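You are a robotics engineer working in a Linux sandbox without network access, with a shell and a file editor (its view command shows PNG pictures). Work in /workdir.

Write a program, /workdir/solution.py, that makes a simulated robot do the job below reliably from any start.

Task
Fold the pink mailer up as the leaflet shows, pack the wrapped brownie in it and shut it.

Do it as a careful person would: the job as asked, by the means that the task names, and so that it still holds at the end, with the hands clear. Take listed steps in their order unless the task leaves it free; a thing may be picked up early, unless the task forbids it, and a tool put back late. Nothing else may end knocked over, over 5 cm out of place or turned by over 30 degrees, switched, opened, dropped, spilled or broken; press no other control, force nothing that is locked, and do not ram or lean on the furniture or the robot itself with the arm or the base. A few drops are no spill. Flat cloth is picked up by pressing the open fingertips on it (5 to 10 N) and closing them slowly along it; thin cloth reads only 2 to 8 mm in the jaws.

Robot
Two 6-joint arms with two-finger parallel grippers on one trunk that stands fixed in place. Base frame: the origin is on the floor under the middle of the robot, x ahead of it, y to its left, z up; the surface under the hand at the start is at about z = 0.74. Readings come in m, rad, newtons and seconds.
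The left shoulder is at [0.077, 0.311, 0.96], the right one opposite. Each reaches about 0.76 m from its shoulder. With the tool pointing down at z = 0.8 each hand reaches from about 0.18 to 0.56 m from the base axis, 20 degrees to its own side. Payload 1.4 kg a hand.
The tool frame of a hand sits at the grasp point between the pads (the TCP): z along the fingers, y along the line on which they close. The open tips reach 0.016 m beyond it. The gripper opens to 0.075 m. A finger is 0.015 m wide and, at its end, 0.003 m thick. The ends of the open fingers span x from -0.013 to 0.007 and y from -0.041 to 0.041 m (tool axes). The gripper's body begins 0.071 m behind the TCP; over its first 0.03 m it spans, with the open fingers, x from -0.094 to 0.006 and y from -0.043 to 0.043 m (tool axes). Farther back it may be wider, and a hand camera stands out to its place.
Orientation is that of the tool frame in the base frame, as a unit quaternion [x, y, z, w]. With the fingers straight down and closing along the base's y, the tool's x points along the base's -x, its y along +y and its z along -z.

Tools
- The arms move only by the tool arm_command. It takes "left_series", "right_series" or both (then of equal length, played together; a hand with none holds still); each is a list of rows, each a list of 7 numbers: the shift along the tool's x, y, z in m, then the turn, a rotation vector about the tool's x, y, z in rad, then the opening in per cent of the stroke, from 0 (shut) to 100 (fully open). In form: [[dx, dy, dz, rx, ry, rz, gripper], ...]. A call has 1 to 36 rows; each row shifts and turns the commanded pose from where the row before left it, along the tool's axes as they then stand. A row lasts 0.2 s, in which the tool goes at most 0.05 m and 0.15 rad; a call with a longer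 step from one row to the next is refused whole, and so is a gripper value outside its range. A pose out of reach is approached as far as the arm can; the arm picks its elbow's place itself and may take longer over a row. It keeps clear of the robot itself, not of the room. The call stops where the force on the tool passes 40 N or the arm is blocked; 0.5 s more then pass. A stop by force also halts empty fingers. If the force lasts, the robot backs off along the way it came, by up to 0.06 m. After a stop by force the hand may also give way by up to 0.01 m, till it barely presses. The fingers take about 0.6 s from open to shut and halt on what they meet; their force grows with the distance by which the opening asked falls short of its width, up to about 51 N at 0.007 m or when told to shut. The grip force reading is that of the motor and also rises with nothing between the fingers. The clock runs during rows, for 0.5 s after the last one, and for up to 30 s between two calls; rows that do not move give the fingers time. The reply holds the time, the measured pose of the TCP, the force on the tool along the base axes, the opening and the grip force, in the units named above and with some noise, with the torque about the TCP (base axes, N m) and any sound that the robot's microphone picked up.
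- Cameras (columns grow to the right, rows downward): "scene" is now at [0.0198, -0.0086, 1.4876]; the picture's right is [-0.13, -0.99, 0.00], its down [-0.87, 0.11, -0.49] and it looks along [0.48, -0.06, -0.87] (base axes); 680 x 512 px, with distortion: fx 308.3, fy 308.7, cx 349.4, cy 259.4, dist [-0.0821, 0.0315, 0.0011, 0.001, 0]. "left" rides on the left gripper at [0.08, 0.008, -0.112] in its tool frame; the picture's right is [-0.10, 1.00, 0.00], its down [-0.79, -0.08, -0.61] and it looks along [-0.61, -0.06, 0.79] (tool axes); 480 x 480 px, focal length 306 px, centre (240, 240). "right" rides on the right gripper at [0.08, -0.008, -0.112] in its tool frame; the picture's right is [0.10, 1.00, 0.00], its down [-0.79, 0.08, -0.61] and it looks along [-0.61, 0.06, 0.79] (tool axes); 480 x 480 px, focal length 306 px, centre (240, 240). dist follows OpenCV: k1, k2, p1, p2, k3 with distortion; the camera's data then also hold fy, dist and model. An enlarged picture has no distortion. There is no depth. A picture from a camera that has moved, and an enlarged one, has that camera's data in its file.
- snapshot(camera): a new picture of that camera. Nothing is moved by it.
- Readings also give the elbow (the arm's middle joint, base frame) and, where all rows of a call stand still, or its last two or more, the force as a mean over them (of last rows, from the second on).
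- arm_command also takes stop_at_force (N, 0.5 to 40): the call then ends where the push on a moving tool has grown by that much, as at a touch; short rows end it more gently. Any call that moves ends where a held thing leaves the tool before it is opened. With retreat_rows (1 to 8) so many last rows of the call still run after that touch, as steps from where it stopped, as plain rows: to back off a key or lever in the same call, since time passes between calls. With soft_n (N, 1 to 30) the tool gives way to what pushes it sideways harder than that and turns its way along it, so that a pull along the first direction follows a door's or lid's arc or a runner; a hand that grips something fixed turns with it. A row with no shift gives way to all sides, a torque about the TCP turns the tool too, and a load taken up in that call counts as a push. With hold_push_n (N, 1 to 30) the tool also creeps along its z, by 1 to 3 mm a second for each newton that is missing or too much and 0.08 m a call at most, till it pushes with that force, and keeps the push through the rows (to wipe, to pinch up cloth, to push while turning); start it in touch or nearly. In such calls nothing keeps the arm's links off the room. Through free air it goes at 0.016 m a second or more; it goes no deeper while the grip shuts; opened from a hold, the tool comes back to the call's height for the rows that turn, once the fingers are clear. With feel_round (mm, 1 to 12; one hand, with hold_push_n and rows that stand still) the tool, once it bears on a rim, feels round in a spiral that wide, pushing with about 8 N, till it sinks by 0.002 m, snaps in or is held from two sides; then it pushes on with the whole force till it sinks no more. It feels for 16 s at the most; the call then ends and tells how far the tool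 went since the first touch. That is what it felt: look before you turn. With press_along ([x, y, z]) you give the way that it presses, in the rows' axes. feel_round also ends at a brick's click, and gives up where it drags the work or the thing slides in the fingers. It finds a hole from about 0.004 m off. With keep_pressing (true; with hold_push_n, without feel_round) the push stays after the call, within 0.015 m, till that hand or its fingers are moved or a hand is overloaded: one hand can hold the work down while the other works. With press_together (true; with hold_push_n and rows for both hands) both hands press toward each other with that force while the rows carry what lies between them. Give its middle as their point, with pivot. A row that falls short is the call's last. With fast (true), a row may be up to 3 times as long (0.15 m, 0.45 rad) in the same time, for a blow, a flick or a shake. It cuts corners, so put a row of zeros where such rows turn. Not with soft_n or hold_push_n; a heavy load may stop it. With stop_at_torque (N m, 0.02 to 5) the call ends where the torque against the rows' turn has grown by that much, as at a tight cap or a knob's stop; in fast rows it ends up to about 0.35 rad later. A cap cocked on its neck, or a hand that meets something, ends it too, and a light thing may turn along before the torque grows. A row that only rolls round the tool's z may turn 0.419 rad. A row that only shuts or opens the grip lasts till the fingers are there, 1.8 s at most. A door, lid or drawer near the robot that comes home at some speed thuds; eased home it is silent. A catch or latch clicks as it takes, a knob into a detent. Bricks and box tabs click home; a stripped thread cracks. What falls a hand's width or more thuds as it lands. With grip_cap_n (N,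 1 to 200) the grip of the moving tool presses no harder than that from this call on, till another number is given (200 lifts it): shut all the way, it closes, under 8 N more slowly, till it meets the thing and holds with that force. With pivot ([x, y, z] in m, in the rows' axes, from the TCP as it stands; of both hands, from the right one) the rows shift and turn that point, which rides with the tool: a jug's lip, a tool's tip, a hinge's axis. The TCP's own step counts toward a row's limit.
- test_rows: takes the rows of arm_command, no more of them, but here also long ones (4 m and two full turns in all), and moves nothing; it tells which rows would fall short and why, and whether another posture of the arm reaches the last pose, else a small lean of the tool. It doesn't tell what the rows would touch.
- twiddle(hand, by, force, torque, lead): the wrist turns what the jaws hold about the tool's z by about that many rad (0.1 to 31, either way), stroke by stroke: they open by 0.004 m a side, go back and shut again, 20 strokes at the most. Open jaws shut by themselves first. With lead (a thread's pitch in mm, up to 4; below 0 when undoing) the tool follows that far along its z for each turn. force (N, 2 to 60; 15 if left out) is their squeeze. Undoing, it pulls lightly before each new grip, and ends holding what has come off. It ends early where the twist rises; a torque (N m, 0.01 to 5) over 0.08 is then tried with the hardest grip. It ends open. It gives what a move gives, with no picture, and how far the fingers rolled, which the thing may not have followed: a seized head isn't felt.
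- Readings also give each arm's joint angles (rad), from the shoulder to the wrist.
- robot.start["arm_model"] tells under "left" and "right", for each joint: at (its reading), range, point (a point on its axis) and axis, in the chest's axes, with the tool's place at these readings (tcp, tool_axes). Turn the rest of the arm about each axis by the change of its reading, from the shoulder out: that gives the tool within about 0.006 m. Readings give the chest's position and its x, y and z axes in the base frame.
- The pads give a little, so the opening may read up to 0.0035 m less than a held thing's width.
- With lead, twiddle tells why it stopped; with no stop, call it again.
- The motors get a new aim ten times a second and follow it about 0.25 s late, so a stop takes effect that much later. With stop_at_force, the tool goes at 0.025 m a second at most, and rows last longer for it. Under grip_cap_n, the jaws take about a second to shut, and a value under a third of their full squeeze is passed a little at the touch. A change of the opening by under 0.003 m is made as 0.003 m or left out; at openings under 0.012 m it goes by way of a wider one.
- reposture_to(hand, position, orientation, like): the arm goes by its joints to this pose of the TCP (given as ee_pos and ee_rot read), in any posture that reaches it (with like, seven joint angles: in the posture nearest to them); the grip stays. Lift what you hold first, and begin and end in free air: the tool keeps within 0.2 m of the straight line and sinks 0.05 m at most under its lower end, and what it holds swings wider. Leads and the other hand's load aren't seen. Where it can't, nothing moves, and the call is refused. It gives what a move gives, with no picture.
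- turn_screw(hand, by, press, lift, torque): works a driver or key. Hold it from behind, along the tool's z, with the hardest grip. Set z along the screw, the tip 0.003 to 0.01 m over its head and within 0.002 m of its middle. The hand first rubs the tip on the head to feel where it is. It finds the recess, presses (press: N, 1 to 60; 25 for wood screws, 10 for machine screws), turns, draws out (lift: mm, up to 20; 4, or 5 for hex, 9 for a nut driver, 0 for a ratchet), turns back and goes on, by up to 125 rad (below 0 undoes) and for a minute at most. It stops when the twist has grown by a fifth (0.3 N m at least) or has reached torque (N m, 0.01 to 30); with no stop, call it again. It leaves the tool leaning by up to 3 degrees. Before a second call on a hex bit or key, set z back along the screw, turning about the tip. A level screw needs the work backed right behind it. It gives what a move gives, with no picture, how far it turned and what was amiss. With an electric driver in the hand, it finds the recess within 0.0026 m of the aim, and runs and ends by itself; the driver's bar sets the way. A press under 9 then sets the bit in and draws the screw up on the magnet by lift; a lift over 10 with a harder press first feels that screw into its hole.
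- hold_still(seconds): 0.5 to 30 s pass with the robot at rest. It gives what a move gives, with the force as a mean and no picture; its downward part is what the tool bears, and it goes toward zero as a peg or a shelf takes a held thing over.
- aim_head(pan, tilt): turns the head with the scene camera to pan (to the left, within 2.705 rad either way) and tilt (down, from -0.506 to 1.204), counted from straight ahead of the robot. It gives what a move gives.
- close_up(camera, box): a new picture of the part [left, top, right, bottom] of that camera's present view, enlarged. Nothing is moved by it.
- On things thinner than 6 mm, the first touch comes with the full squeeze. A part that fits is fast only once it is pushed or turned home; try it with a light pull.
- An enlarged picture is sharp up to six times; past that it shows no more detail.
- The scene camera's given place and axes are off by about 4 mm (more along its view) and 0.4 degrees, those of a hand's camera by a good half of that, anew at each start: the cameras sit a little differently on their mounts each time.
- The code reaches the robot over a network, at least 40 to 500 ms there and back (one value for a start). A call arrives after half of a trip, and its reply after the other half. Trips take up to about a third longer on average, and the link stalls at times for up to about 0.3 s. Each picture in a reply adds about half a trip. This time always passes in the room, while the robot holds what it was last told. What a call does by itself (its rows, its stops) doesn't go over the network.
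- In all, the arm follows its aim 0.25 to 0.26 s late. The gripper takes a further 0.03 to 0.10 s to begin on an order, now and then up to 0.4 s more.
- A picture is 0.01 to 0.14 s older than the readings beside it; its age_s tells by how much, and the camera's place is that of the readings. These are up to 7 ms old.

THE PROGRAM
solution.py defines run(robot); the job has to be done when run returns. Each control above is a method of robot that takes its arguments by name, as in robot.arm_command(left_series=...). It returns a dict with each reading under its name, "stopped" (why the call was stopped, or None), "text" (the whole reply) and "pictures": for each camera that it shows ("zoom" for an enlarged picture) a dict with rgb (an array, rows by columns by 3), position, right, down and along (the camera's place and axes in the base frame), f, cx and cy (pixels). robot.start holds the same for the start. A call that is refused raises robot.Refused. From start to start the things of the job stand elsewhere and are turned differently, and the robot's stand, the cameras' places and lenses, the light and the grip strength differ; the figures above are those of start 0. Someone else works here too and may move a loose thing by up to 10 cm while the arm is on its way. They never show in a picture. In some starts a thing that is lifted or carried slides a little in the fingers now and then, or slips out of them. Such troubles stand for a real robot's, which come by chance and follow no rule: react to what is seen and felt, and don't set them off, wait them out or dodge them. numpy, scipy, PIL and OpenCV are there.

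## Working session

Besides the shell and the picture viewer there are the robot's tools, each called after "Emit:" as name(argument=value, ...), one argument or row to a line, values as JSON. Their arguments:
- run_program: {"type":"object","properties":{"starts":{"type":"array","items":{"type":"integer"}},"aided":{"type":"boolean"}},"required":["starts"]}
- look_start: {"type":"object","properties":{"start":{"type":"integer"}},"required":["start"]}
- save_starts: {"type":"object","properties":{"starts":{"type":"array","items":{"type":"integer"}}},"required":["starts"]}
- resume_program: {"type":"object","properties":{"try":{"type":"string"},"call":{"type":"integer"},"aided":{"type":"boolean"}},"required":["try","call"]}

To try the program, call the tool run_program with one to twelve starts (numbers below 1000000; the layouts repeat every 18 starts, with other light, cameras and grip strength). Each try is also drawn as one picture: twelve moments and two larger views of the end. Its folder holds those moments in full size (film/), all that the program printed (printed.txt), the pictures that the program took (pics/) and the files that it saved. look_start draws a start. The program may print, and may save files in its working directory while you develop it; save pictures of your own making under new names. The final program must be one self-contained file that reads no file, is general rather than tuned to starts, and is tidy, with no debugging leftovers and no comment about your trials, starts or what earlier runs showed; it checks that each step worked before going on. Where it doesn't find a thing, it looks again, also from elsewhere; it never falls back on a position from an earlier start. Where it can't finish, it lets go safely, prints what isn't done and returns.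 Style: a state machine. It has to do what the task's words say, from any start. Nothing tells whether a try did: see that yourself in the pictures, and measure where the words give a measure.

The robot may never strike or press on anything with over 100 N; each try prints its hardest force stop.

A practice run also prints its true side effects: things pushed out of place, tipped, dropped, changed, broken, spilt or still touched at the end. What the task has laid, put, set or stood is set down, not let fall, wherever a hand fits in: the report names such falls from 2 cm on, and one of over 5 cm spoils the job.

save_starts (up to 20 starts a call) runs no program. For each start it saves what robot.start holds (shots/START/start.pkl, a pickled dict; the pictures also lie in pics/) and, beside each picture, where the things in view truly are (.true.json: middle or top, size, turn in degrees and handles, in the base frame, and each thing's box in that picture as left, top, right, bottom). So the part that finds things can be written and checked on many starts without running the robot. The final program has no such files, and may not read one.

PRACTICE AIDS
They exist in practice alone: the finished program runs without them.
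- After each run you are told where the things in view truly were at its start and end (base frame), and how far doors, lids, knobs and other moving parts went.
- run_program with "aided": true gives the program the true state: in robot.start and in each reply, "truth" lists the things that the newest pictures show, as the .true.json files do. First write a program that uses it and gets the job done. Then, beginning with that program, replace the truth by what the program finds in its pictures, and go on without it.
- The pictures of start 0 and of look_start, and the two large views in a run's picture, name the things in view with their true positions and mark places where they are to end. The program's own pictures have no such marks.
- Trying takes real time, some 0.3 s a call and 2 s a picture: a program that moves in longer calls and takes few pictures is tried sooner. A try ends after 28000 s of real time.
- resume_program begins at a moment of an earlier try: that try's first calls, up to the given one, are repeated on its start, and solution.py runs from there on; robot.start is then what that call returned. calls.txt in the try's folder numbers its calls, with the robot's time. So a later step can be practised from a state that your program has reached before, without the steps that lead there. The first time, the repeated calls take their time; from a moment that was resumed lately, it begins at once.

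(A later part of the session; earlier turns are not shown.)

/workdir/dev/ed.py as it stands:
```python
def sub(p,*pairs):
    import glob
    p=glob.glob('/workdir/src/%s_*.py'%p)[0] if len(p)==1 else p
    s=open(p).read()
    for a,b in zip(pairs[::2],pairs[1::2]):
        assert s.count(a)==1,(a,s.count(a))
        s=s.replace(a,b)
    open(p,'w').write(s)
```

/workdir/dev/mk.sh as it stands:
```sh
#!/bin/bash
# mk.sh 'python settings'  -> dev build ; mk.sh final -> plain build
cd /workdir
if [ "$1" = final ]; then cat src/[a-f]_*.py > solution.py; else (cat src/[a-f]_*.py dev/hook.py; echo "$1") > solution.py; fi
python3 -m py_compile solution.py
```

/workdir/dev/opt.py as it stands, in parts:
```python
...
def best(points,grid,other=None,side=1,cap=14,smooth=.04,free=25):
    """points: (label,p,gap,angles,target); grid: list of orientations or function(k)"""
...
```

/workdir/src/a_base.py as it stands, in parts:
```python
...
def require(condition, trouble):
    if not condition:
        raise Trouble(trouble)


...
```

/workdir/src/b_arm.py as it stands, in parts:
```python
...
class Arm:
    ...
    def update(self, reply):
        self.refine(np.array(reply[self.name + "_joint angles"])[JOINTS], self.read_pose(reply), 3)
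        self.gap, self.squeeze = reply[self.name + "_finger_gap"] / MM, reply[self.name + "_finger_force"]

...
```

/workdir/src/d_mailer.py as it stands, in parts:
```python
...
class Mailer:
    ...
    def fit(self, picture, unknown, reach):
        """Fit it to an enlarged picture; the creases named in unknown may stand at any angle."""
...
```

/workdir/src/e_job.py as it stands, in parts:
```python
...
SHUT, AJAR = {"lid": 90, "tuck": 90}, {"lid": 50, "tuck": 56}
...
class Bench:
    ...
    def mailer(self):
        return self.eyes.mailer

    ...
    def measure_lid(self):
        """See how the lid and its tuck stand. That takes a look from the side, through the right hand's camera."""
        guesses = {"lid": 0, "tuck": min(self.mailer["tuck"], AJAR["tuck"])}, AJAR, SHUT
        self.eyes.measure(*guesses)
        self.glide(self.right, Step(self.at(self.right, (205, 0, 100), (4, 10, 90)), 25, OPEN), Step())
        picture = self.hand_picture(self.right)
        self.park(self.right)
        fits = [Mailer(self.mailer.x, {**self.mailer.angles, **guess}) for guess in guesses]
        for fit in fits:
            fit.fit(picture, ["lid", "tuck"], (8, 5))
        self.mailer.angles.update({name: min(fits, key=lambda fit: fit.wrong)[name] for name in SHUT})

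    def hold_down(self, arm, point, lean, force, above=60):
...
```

View /workdir/view/a.png

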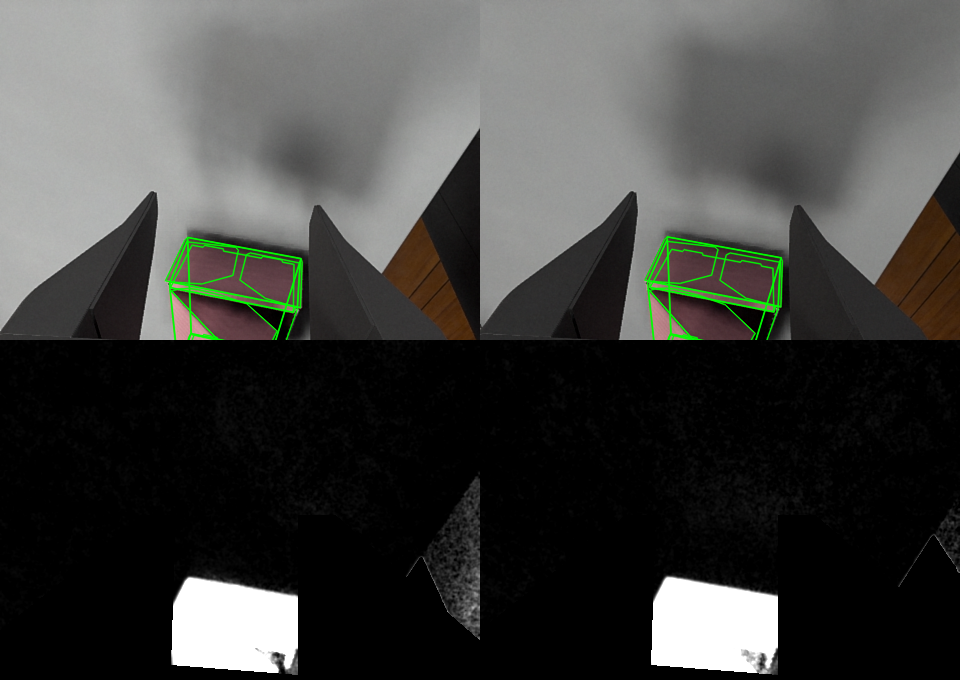

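```bash
cd /workdir && python3 - <<'EOF'
exec(open('dev/ed.py').read())
sub('e','''(205, 0, 100), (4, 10, 90))''','''(145, 0, 215), (44, 0, 90))''','''        self.mailer.angles.update({name: min(fits, key=lambda fit: fit.wrong)[name] for name in SHUT})
''','''        best = max(fits, key=lambda fit: fit.met - fit.wrong)
        require(best.met > 0.4, "the lid cannot be made out")
        self.mailer.angles.update({name: best[name] for name in SHUT})
''')
EOF
OMP_NUM_THREADS=1 python3 dev/dry.py 0 | tail -2 | cut -c1-150;  dev/mk.sh 'MAXSET=1;FORCE="recover"'
```

```text
   fold_left_side:1615 hand19 
  TROUBLE the lid cannot be made out [('check_shut', 1718), ('measure_lid', 1017), ('require', 20)]
```

Emit:
resume_program(
  try="068_start0",
  call=369,
  aided=true,
)

```text
start 0: the program ran to its end; ended at 1202 s after 81 calls; force stops 0; side effects: none; picture: runs/096_start0/film.png
truly, at the start (base frame, m): pink mailer middle [0.442, 0.072, 0.741], turned -61.0 degrees; wrapped brownie middle [0.462, -0.224, 0.754], turned -48.0 degrees; pink mailer inside top [0.445, 0.074, 0.743], turned -61.0 degrees; pink mailer right front ear middle [0.421, -0.065, 0.741], turned to -0.0 degrees (shut 90.0, open 0.0); pink mailer front wall middle [0.367, 0.031, 0.741], turned to 0.0 degrees (shut 90.0, open 0.0); pink mailer left inner wall middle [0.354, 0.231, 0.741], turned to 0.0 degrees (shut 90.0, open 0.0); pink mailer right outer wall middle [0.498, -0.031, 0.741], turned to -0.0 degrees (shut 90.0, open 0.0); pink mailer right wall top middle [0.514, -0.059, 0.741], turned to 0.0 degrees (shut 90.0, open 0.0); pink mailer right inner wall middle [0.529, -0.087, 0.741], turned to 0.0 degrees (shut 90.0, open 0.0); pink mailer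 left wall top middle [0.37, 0.203, 0.741], turned to 0.0 degrees (shut 90.0, open 0.0); pink mailer left front ear middle [0.315, 0.128, 0.741], turned to -0.0 degrees (shut 90.0, open 0.0); pink mailer left outer wall middle [0.385, 0.175, 0.741], turned to -0.0 degrees (shut 90.0, open 0.0); pink mailer left back ear middle [0.463, 0.209, 0.741], turned to 0.0 degrees (shut 90.0, open 0.0); pink mailer right back ear middle [0.568, 0.016, 0.741], turned to 0.0 degrees (shut 90.0, open 0.0); pink mailer left lid wing middle [0.544, 0.24, 0.741], turned to 0.0 degrees (shut 90.0, open 0.0); pink mailer back wall middle [0.517, 0.113, 0.741], turned to -0.0 degrees (shut 90.0, open 0.0)
truly, at the end (base frame, m): pink mailer middle [0.394, -0.003, 0.741], turned -87.0 degrees; pink mailer left wall top middle [0.389, 0.082, 0.8], turned to 82.3 degrees (shut 90.0, open 0.0); pink mailer right wall top middle [0.398, -0.088, 0.8], turned to 84.1 degrees (shut 90.0, open 0.0); pink mailer left front ear middle [0.357, 0.08, 0.769], turned to 89.5 degrees (shut 90.0, open 0.0); pink mailer right front ear middle [0.366, -0.09, 0.769], turned to 89.5 degrees (shut 90.0, open 0.0); pink mailer left outer wall middle [0.389, 0.085, 0.771], turned to 89.6 degrees (shut 90.0, open 0.0); pink mailer left inner wall middle [0.39, 0.078, 0.772], turned to 96.9 degrees (shut 90.0, open 0.0); pink mailer right outer wall middle [0.398, -0.091, 0.771], turned to 89.5 degrees (shut 90.0, open 0.0); pink mailer left lid wing middle [0.391, 0.069, 0.776], turned to 103.2 degrees (shut 90.0, open 0.0); pink mailer right inner wall middle [0.398, -0.084, 0.772], turned to 95.2 degrees (shut 90.0, open 0.0); pink mailer right lid wing middle [0.398, -0.075, 0.776], turned to 103.0 degrees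 (shut 90.0, open 0.0); pink mailer front wall middle [0.337, -0.006, 0.77], turned to 89.4 degrees (shut 90.0, open 0.0); pink mailer tuck flap middle [0.34, -0.006, 0.769], turned to 88.1 degrees (shut 90.0, open 0.0); pink mailer lid middle [0.394, -0.003, 0.797], turned to 91.5 degrees (shut 90.0, open 0.0); pink mailer back wall middle [0.45, 0.0, 0.771], turned to 90.9 degrees (shut 90.0, open 0.0)
truly, parts that move: pink mailer right front ear turns from 90 (shut) to 0 (open) degrees: -0 at the start, -0 to 89.5 on the way, 89.5 at the end; pink mailer front wall turns from 90 (shut) to 0 (open) degrees: 0 at the start, 0 to 90.9 on the way, 89.4 at the end; pink mailer left inner wall turns from 90 (shut) to 0 (open) degrees: 0 at the start, 0 to 97.1 on the way, 96.9 at the end; pink mailer right outer wall turns from 90 (shut) to 0 (open) degrees: -0 at the start, -0 to 89.6 on the way, 89.5 at the end; pink mailer right wall top turns from 90 (shut) to 0 (open) degrees: 0 at the start, 0 to 84.1 on the way, 84.1 at the end; pink mailer right inner wall turns from 90 (shut) to 0 (open) degrees: 0 at the start, 0 to 95.2 on the way, 95.2 at the end; pink mailer left wall top turns from 90 (shut) to 0 (open) degrees: 0 at the start, 0 to 82.4 on the way, 82.3 at the end; pink mailer left front ear turns from 90 (shut) to 0 (open) degrees: -0 at the start, -0 to 89.8 on the way, 89.5 at the end
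The brownie is packed and the mailer is shut.
recover@369 reopen_li@383 fold_wing@393 shut_lid@412 check_shu@443 450
```

```bash
cd /workdir && ls && wc -l src/* && cat dev/mk.sh && grep LID runs/096*/log.txt; ls runs | tail -20
```

```text
__pycache__
dev
old
pics
runs
shots
solution.py
src
start0
state
view
   83 src/a_base.py
  297 src/b_arm.py
  114 src/c_see.py
  376 src/d_mailer.py
  468 src/e_job.py
  461 src/f_states.py
 1799 total
#!/bin/bash
# mk.sh 'python settings'  -> dev build ; mk.sh final -> plain build
cd /workdir
if [ "$1" = final ]; then cat src/[a-f]_*.py > solution.py; else (cat src/[a-f]_*.py dev/hook.py; echo "$1") > solution.py; fi
python3 -m py_compile solution.py
383 LID 51.78638939552792 55.11472815967106
450 LID 89.79428959584989 90.19596674343313
082_start6
082_start7
083_start7
084_start7
085_start7
086_start7
087_start7
088_start7
089_start7
090_start13
090_start6
090_start8
091_start13
092_start0
093_start0
094_start13
094_start14
094_start16
095_start0
096_start0
```

```bash
cd /workdir && cat src/a_base* src/b_arm*
```

```text
import itertools
import re

import cv2
import numpy as np
from scipy.optimize import least_squares
from scipy.spatial.transform import Rotation

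MM = 0.001
DEG = np.pi / 180
X, Y, Z = np.eye(3)


class Trouble(Exception):
    """A step cannot be finished."""


def require(condition, trouble):
    if not condition:
        raise Trouble(trouble)


# ---------------------------------------------------------------- geometry

def unit(v):
    v = np.asarray(v, float)
    return v / np.linalg.norm(v)


def rot(v):
    return cv2.Rodrigues(np.asarray(v, float))[0]


def rotvec(R):
    return Rotation.from_matrix(R).as_rotvec()


def pose(p=(0, 0, 0), R=None):
    T = np.eye(4)
    T[:3, 3] = p
    if R is not None:
        T[:3, :3] = R
    return T


def pose6(x):
    return pose(x[:3], rot(x[3:]))


def inv(T):
    return pose(-T[:3, :3].T @ T[:3, 3], T[:3, :3].T)


def apply(T, p):
    return np.asarray(p, float) @ T[:3, :3].T + T[:3, 3]


def shifted(T, d):
    return pose(T[:3, 3] + d, T[:3, :3])


def turn_about(point, v):
    R = rot(v)
    return pose(point - R @ point, R)


def gap6(A, B):
    """Shift and turn that lead from pose A to pose B."""
    return np.r_[B[:3, 3] - A[:3, 3], rotvec(B[:3, :3] @ A[:3, :3].T)]


def blend(A, B, t):
    d = gap6(A, B) * t
    return pose(A[:3, 3] + d[:3], rot(d[3:]) @ A[:3, :3])


def facing(z, x):
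    """Rotation with the fingers along z and the camera's side towards x."""
    z = unit(z)
    x = unit(np.asarray(x, float) - z * np.dot(x, z))
    return np.c_[x, np.cross(z, x), z]


# -------------------------------------------------------------------- arms

JOINTS = [0, 1, 3, 4, 5, 6]
STIFFNESS = np.array([80, 80, 80, 10, 10, 10.0])      # N m / rad
DRAG = [[0.009, 0.006, 0.017, 0.017, 0.020, 0.016],   # rad that friction holds a joint back, moving up
        [0.004, 0.013, 0.019, 0.022, 0.019, 0.013]]   # and down
MOST_LEAD = 0.13                                      # an aim farther beyond the tool makes the robot stop as blocked
OPEN = 75                                             # mm between the fingers
FULL = 200                                            # the grip cap that is none
TIP = np.array([0.0, 0.0, 0.016])                     # middle of the fingers' ends, from the TCP
TIP_CORNERS = np.array([(0.0045, y, 0.0157) for y in (-0.0397, 0.0397)])   # what its camera sees of an open hand's ends
# The hand's corners that stand out farthest, from the fingertips: its camera, its jaws' rail and its wrist.
HAND = np.array([(0.102, y, z) for y in (-0.02, 0.02) for z in (-0.122, -0.158)]
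                + [(x, y, -0.095) for x in (0.006, -0.094) for y in (-0.046, 0.046)] + [(-0.01, 0, -0.2)])
TRUNK_FRONT, TRUNK_TOP = 0.15, 0.90                   # the plate that the shoulders stand on
# Expected size of each calibration term: base, joint zeros, camera mount, gear play, sag.
CALIBRATION_SPREAD = np.r_[[0.01] * 3, [0.02] * 3, [0.06] * 6, [0.004] * 3, [0.01] * 3, [0.002] * 6, [0.1] * 6]


class Chain:
    """The arm's kinematics as the motors know them."""

    def __init__(self, model, chest):
        self.at = np.array(model["at"])[JOINTS]
        self.low, self.high = np.array(model["range"])[JOINTS].T
        self.point = np.array(model["point"])[JOINTS] + chest
        self.axis = np.array([unit(model["axis"][j]) for j in JOINTS])
        axes = Rotation.from_matrix(np.array(model["tool_axes"]).T).as_matrix()
        self.tool = pose(np.array(model["tcp"]) + chest, axes)

    def forward(self, q):
        """Tool pose, joint axes and joint points."""
        R, t = np.eye(3), np.zeros(3)
        axes, points = np.empty((6, 3)), np.empty((6, 3))
        for j in range(6):
            axes[j], points[j] = R @ self.axis[j], R @ self.point[j] + t
            R = R @ rot(self.axis[j] * (q[j] - self.at[j]))
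            t = points[j] - R @ self.point[j]
        return pose(t, R) @ self.tool, axes, points

    def jacobian(self, q, at=(0, 0, 0)):
        T, axes, points = self.forward(q)
        return np.vstack([np.cross(axes, apply(T, at) - points).T, axes.T])

    def weight_torque(self, q):
        T, axes, points = self.forward(q)
        moment = np.cross(apply(T, [-0.04, 0, -0.12]) - points, -8 * Z)
        moment[:3] += np.cross((points[2] + points[3]) / 2 - points[:3], -15 * Z)
        moment[:2] += np.cross((points[2] - points[1]) / 2, -15 * Z)
        return (axes * moment).sum(1)


class Arm:
    """One arm: where its fingertips truly are, and what to command to get them somewhere."""

    def __init__(self, name, start):
        self.name = name
        self.side = 1 if name == "right" else -1
        self.chain = Chain(start["arm_model"][name], start["chest position"])
        self.aim = self.read_pose(start)
        self.mount = inv(self.aim) @ Picture(start["pictures"][name]).pose
        self.grip = OPEN
        self.way = np.zeros(6)                        # the way each joint last moved
        self.push = np.zeros(3)
        self.load = 0                                 # N that the fingers carry
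        self.adrift = False
        self.known = 0                                # pictures that its calibration rests on
        self.drag = np.array(DRAG)
        self.terms = np.zeros(len(CALIBRATION_SPREAD))
        self.tip_from_camera = inv(self.mount) @ pose(TIP)
        self.update(start)
        self.goal = self.tip

    def read_pose(self, reply):
        return pose(reply[self.name + "_ee_pos"], Rotation.from_quat(reply[self.name + "_ee_rot"]).as_matrix())

    def refine(self, q, T, trust):
        """Joint angles near q that agree with the tool pose T."""
        weight = np.array([1, 1, 1, 0.15, 0.15, 0.15]) * trust
        A = self.chain.jacobian(q) * weight[:, None]
        self.q = q + np.linalg.solve(A.T @ A + np.eye(6), A.T @ (gap6(self.chain.forward(q)[0], T) * weight))

    def learn(self):
        """After a move through free air, correct the friction of the joints that moved."""
        short = (self.planned - self.q) * self.way
        for j in np.nonzero((self.travel > 0.015) & (np.abs(short) < 0.02))[0]:
            self.drag[int(self.way[j] < 0), j] += 0.2 * (short[j] - 0.001)

    def update(self, reply):
        self.refine(np.array(reply[self.name + "_joint angles"])[JOINTS], self.read_pose(reply), 3)
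        self.gap, self.squeeze = reply[self.name + "_finger_gap"] / MM, reply[self.name + "_finger_force"]

    def camera_at(self, q, way, terms=None):
        t = self.terms if terms is None else terms
        sag = t[24:30] * self.chain.weight_torque(q) / STIFFNESS
        T = self.chain.forward(q + t[6:12] + (t[18:24] - 0.0025) * way + sag)[0]
        base = shifted(turn_about(self.chain.point[0], t[3:6]), t[:3])
        return base @ T @ pose6(t[12:18]) @ self.mount

    def tip_at(self, q, way):
        return self.camera_at(q, way) @ self.tip_from_camera

    @property
    def camera(self):
        return self.camera_at(self.q, self.way)

    @property
    def tip(self):
        return self.tip_at(self.q, self.way)

    def solve(self, T, q=None):
        """Joint readings that put the fingertips at T, or None if T is out of reach."""
        q = self.chain.at if q is None else q
        weight = np.array([1, 1, 1, 0.2, 0.2, 0.2])
        for _ in range(50):
            miss = gap6(self.tip_at(q, 0), T) * weight
            if np.abs(miss).max() < 5e-5:
                return q
            A = self.chain.jacobian(q, TIP) * weight[:, None]
            step = np.linalg.solve(A.T @ A + 1e-5 * np.eye(6), A.T @ miss)
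            q = np.clip(q + step * min(1, 0.4 / np.abs(step).max()), self.chain.low + 0.06, self.chain.high - 0.06)
        return None

    def nearest(self, T, q):
        """Joint readings that put the fingertips at T's place with the hand turned a little off, or None."""
        low, high = self.chain.low + 0.06, self.chain.high - 0.06
        fit = least_squares(lambda x: gap6(self.tip_at(x, 0), T) * [1, 1, 1, 0.02, 0.02, 0.02], np.clip(q, low, high), bounds=(low, high))
        return fit.x if np.linalg.norm(fit.fun[:3]) < 0.003 and np.linalg.norm(fit.fun[3:]) < 0.02 * 25 * DEG else None

    def reaches(self, T):
        corners = apply(T, HAND)
        clear = (corners[:, 0] > TRUNK_FRONT + 0.015) | (corners[:, 2] > TRUNK_TOP + 0.02)
        return clear.all() and self.solve(T) is not None

    def stiffness(self, direction):
        """Newtons that it takes to push the fingertips a metre that way."""
        return 1 / ((self.chain.jacobian(self.q, TIP)[:3].T @ direction) ** 2 / STIFFNESS).sum()

    def friction(self, q, way):
        """How far the command has to lead each joint to keep it moving that way."""
        lead = np.where(way > 0, self.drag[0], self.drag[1])
        lead[1] += 0.0023 * abs(self.chain.weight_torque(q)[1])
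        return lead * way

    def plan(self, steps):
        """Motor aims and grips, row by row, for a list of Steps."""
        rows, way, opening = [], self.way, self.grip
        reached = turned = q = self.planned if self.push.any() else self.q
        T, push = self.goal, self.push
        for step in steps:
            end = T if step.pose is None else step.pose
            grip = opening if step.grip is None else step.grip
            d = gap6(T, end)
            n = max(step.rows, int(np.ceil(max(np.linalg.norm(d[:3]), 0.17 * np.linalg.norm(d[3:])) / (step.pace * MM))))
            for k in range(1, n + 1):
                exact = self.solve(blend(T, end, k / n), q)
                q = self.nearest(blend(T, end, k / n), q) if exact is None else exact
                require(q is not None, f"the {self.name} hand cannot reach {np.round(end[:3, 3], 3)}")
                need = q - (self.terms[18:24] - 0.0025) * way - reached
                moving = np.abs(need) > 0.002
                new_way = np.where(moving, np.sign(need), way)
                if k == 1 and (new_way != way).any():
                    rows.append((self.motor_aim(reached, new_way, push), opening))
                turned, way = np.where(new_way != way, reached, turned), new_way
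                reached = np.where(moving, q - (self.terms[18:24] - 0.0025) * way, reached)
                force = push + (step.push - push) * k / n
                rows.append((self.motor_aim(reached, way, force), opening + (grip - opening) * k / n))
            T, push, opening = end, step.push, grip
        self.goal, self.push, self.way, self.grip = T, push, way, opening
        self.planned, self.travel = reached, np.abs(reached - turned)
        return rows

    def motor_aim(self, q, way, force):
        lean = self.chain.jacobian(q, TIP)[:3].T @ (force + self.load * Z) / STIFFNESS
        lean *= min(1, MOST_LEAD / (np.linalg.norm(self.chain.jacobian(q)[:3] @ lean) + 1e-9))
        return self.chain.forward(np.clip(q + self.friction(q, way) + lean, self.chain.low, self.chain.high))[0]

    def row(self, aim, grip):
        """The row of arm_command that takes the motors' aim there."""
        step, self.aim = inv(self.aim) @ aim, aim
        return np.r_[step[:3, 3], rotvec(step[:3, :3]), np.clip(100 * grip / OPEN, 0, 100)].tolist()

    def calibrate(self, views):
        """Fit the arm's errors to (joints, ways, true camera pose) triples; returns the usual miss that is left."""
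        weight = np.r_[[1 / 0.0006] * 3, [1 / 0.003] * 3]

        def misses(x):
            gaps = [gap6(self.camera_at(q, way, x * CALIBRATION_SPREAD), T) * weight for q, way, T in views]
            return np.r_[np.concatenate(gaps), x]

        fit = least_squares(misses, self.terms / CALIBRATION_SPREAD, loss="soft_l1", f_scale=2, max_nfev=15)
        self.terms = fit.x * CALIBRATION_SPREAD
        self.goal = self.tip
        return np.median(np.linalg.norm((fit.fun[:6 * len(views)].reshape(-1, 6) / weight)[:, :3], axis=1))

    def find_tips(self, picture, ends):
        """Place the fingertips by the pixels at which the hand's camera has seen the end of each."""
        if all(ends):
            seen = np.array([np.median(pixels, 0) for pixels in ends])
            fit = least_squares(lambda x: (picture.pixels(apply(inv(self.mount), TIP_CORNERS + x)) - seen).ravel(), np.zeros(3))
            self.tip_from_camera = inv(self.mount) @ pose(TIP + fit.x)
            self.goal = self.tip


class Step:
    """A straight piece of a hand's path: end pose, mm a row, opening in mm, and force to bear on the work."""

    def __init__(self, pose=None, pace=20, grip=None, push=(0, 0, 0), rows=1):
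        self.pose, self.pace, self.grip, self.push, self.rows = pose, pace, grip, np.array(push, float), rows


class Hands:
    """Both arms behind the robot's arm_command."""

    def __init__(self, robot):
        self.robot = robot
        self.left, self.right = Arm("left", robot.start), Arm("right", robot.start)
        self.both = (self.left, self.right)
        self.reply = robot.start
        self.clicks = 0

    def take(self, reply):
        self.reply = reply
        self.clicks += sum(line.count("click") for line in reply["text"].splitlines() if line.startswith("heard"))
        for arm in self.both:
            arm.update(reply)

    def move(self, paths):
        """Play {arm: [Step, ...]} together."""
        plans = {arm: arm.plan(steps) for arm, steps in paths.items()}
        count = max(map(len, plans.values()))
        todo = [{arm: rows[min(k, len(rows) - 1)] for arm, rows in plans.items()} for k in range(count)]
        while todo:
            series, played = {arm.name + "_series": [] for arm in todo[0]}, []
            for k, ends in enumerate(todo):
                gaps = [gap6(arm.aim, T) for arm, (T, _) in ends.items()]
                parts = 1 + int(max(max(np.linalg.norm(d[:3]) / 0.049, np.linalg.norm(d[3:]) / 0.148) for d in gaps))
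                if len(played) + parts > 36:
                    break
                for left_over in range(parts, 0, -1):
                    for arm, (T, grip) in ends.items():
                        series[arm.name + "_series"].append(arm.row(blend(arm.aim, T, 1 / left_over), grip))
                    played.append((k, {arm: arm.aim for arm in ends}))
            self.take(self.robot.arm_command(**series))
            stop, short = self.reply["stopped"], re.search(r"out of reach.*?row (\d+).*?short by ([\d.]+)", self.reply["text"])
            if stop:
                holding = {arm: (arm.aim, arm.grip) for arm in self.both if arm not in plans and arm.push.any()}
                self.lose_aims()
                require("left the tool" in stop, "the arms were " + stop)
                k, _ = played[int(re.search(r"row (\d+)", stop)[1]) - 1]
                todo = [{**ends, **holding} for ends in todo[min(k + 1, len(todo) - 1):]]
                continue
            k, aims = played[int(short[1]) - 1 if short else -1]
            for arm, aim in aims.items():
                arm.aim, arm.adrift = aim, arm.adrift or bool(short)
            require(not short or float(short[2]) < 0.025, "a pose was out of reach")
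            todo = todo[k + 1:]

    def grip(self, arm, opening, force=FULL):
        """Work the fingers alone, to this opening or till they press with this force."""
        if force == FULL and opening == arm.grip == 0:      # just lifting the cap leaves a light hold as it is
            self.grip(arm, 0, 45)
        arm.grip, arm.load = opening, 0
        rows = [[0, 0, 0, 0, 0, 0, 100 * opening / OPEN]] * (3 if force > 50 else 6)
        self.take(self.robot.arm_command(**{arm.name + "_series": rows}, grip_cap_n=force))
        if self.reply["stopped"]:
            self.lose_aims()

    def lose_aims(self):
        """A stop sets both arms' aims to about where they stand."""
        for arm in self.both:
            arm.aim, arm.adrift = arm.read_pose(self.reply), True

    def anchor(self, arm):
        """In free air, tell the arm its aim outright, which a stop may have shifted."""
        self.take(self.robot.reposture_to(hand=arm.name, position=arm.aim[:3, 3].tolist(), like=self.reply[arm.name + "_joint angles"],
                                          orientation=Rotation.from_matrix(arm.aim[:3, :3]).as_quat().tolist()))
        arm.adrift = False

    def glide(self, paths):
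        """Move through free air, come to rest, and learn from where the arms end."""
        for arm in paths:
            if arm.adrift:
                self.anchor(arm)
        self.move({arm: steps + [Step(push=steps[-1].push, rows=2)] for arm, steps in paths.items()})
        for arm in paths:
            arm.learn()

    def place(self, paths, within=0.001):
        """Glide, then correct until the fingertips are where they should be."""
        self.glide(paths)
        for _ in range(3):
            off = [arm for arm in paths if np.linalg.norm(arm.tip[:3, 3] - arm.goal[:3, 3]) > within]
            if off:
                self.move({arm: [Step(rows=2)] for arm in off})
```

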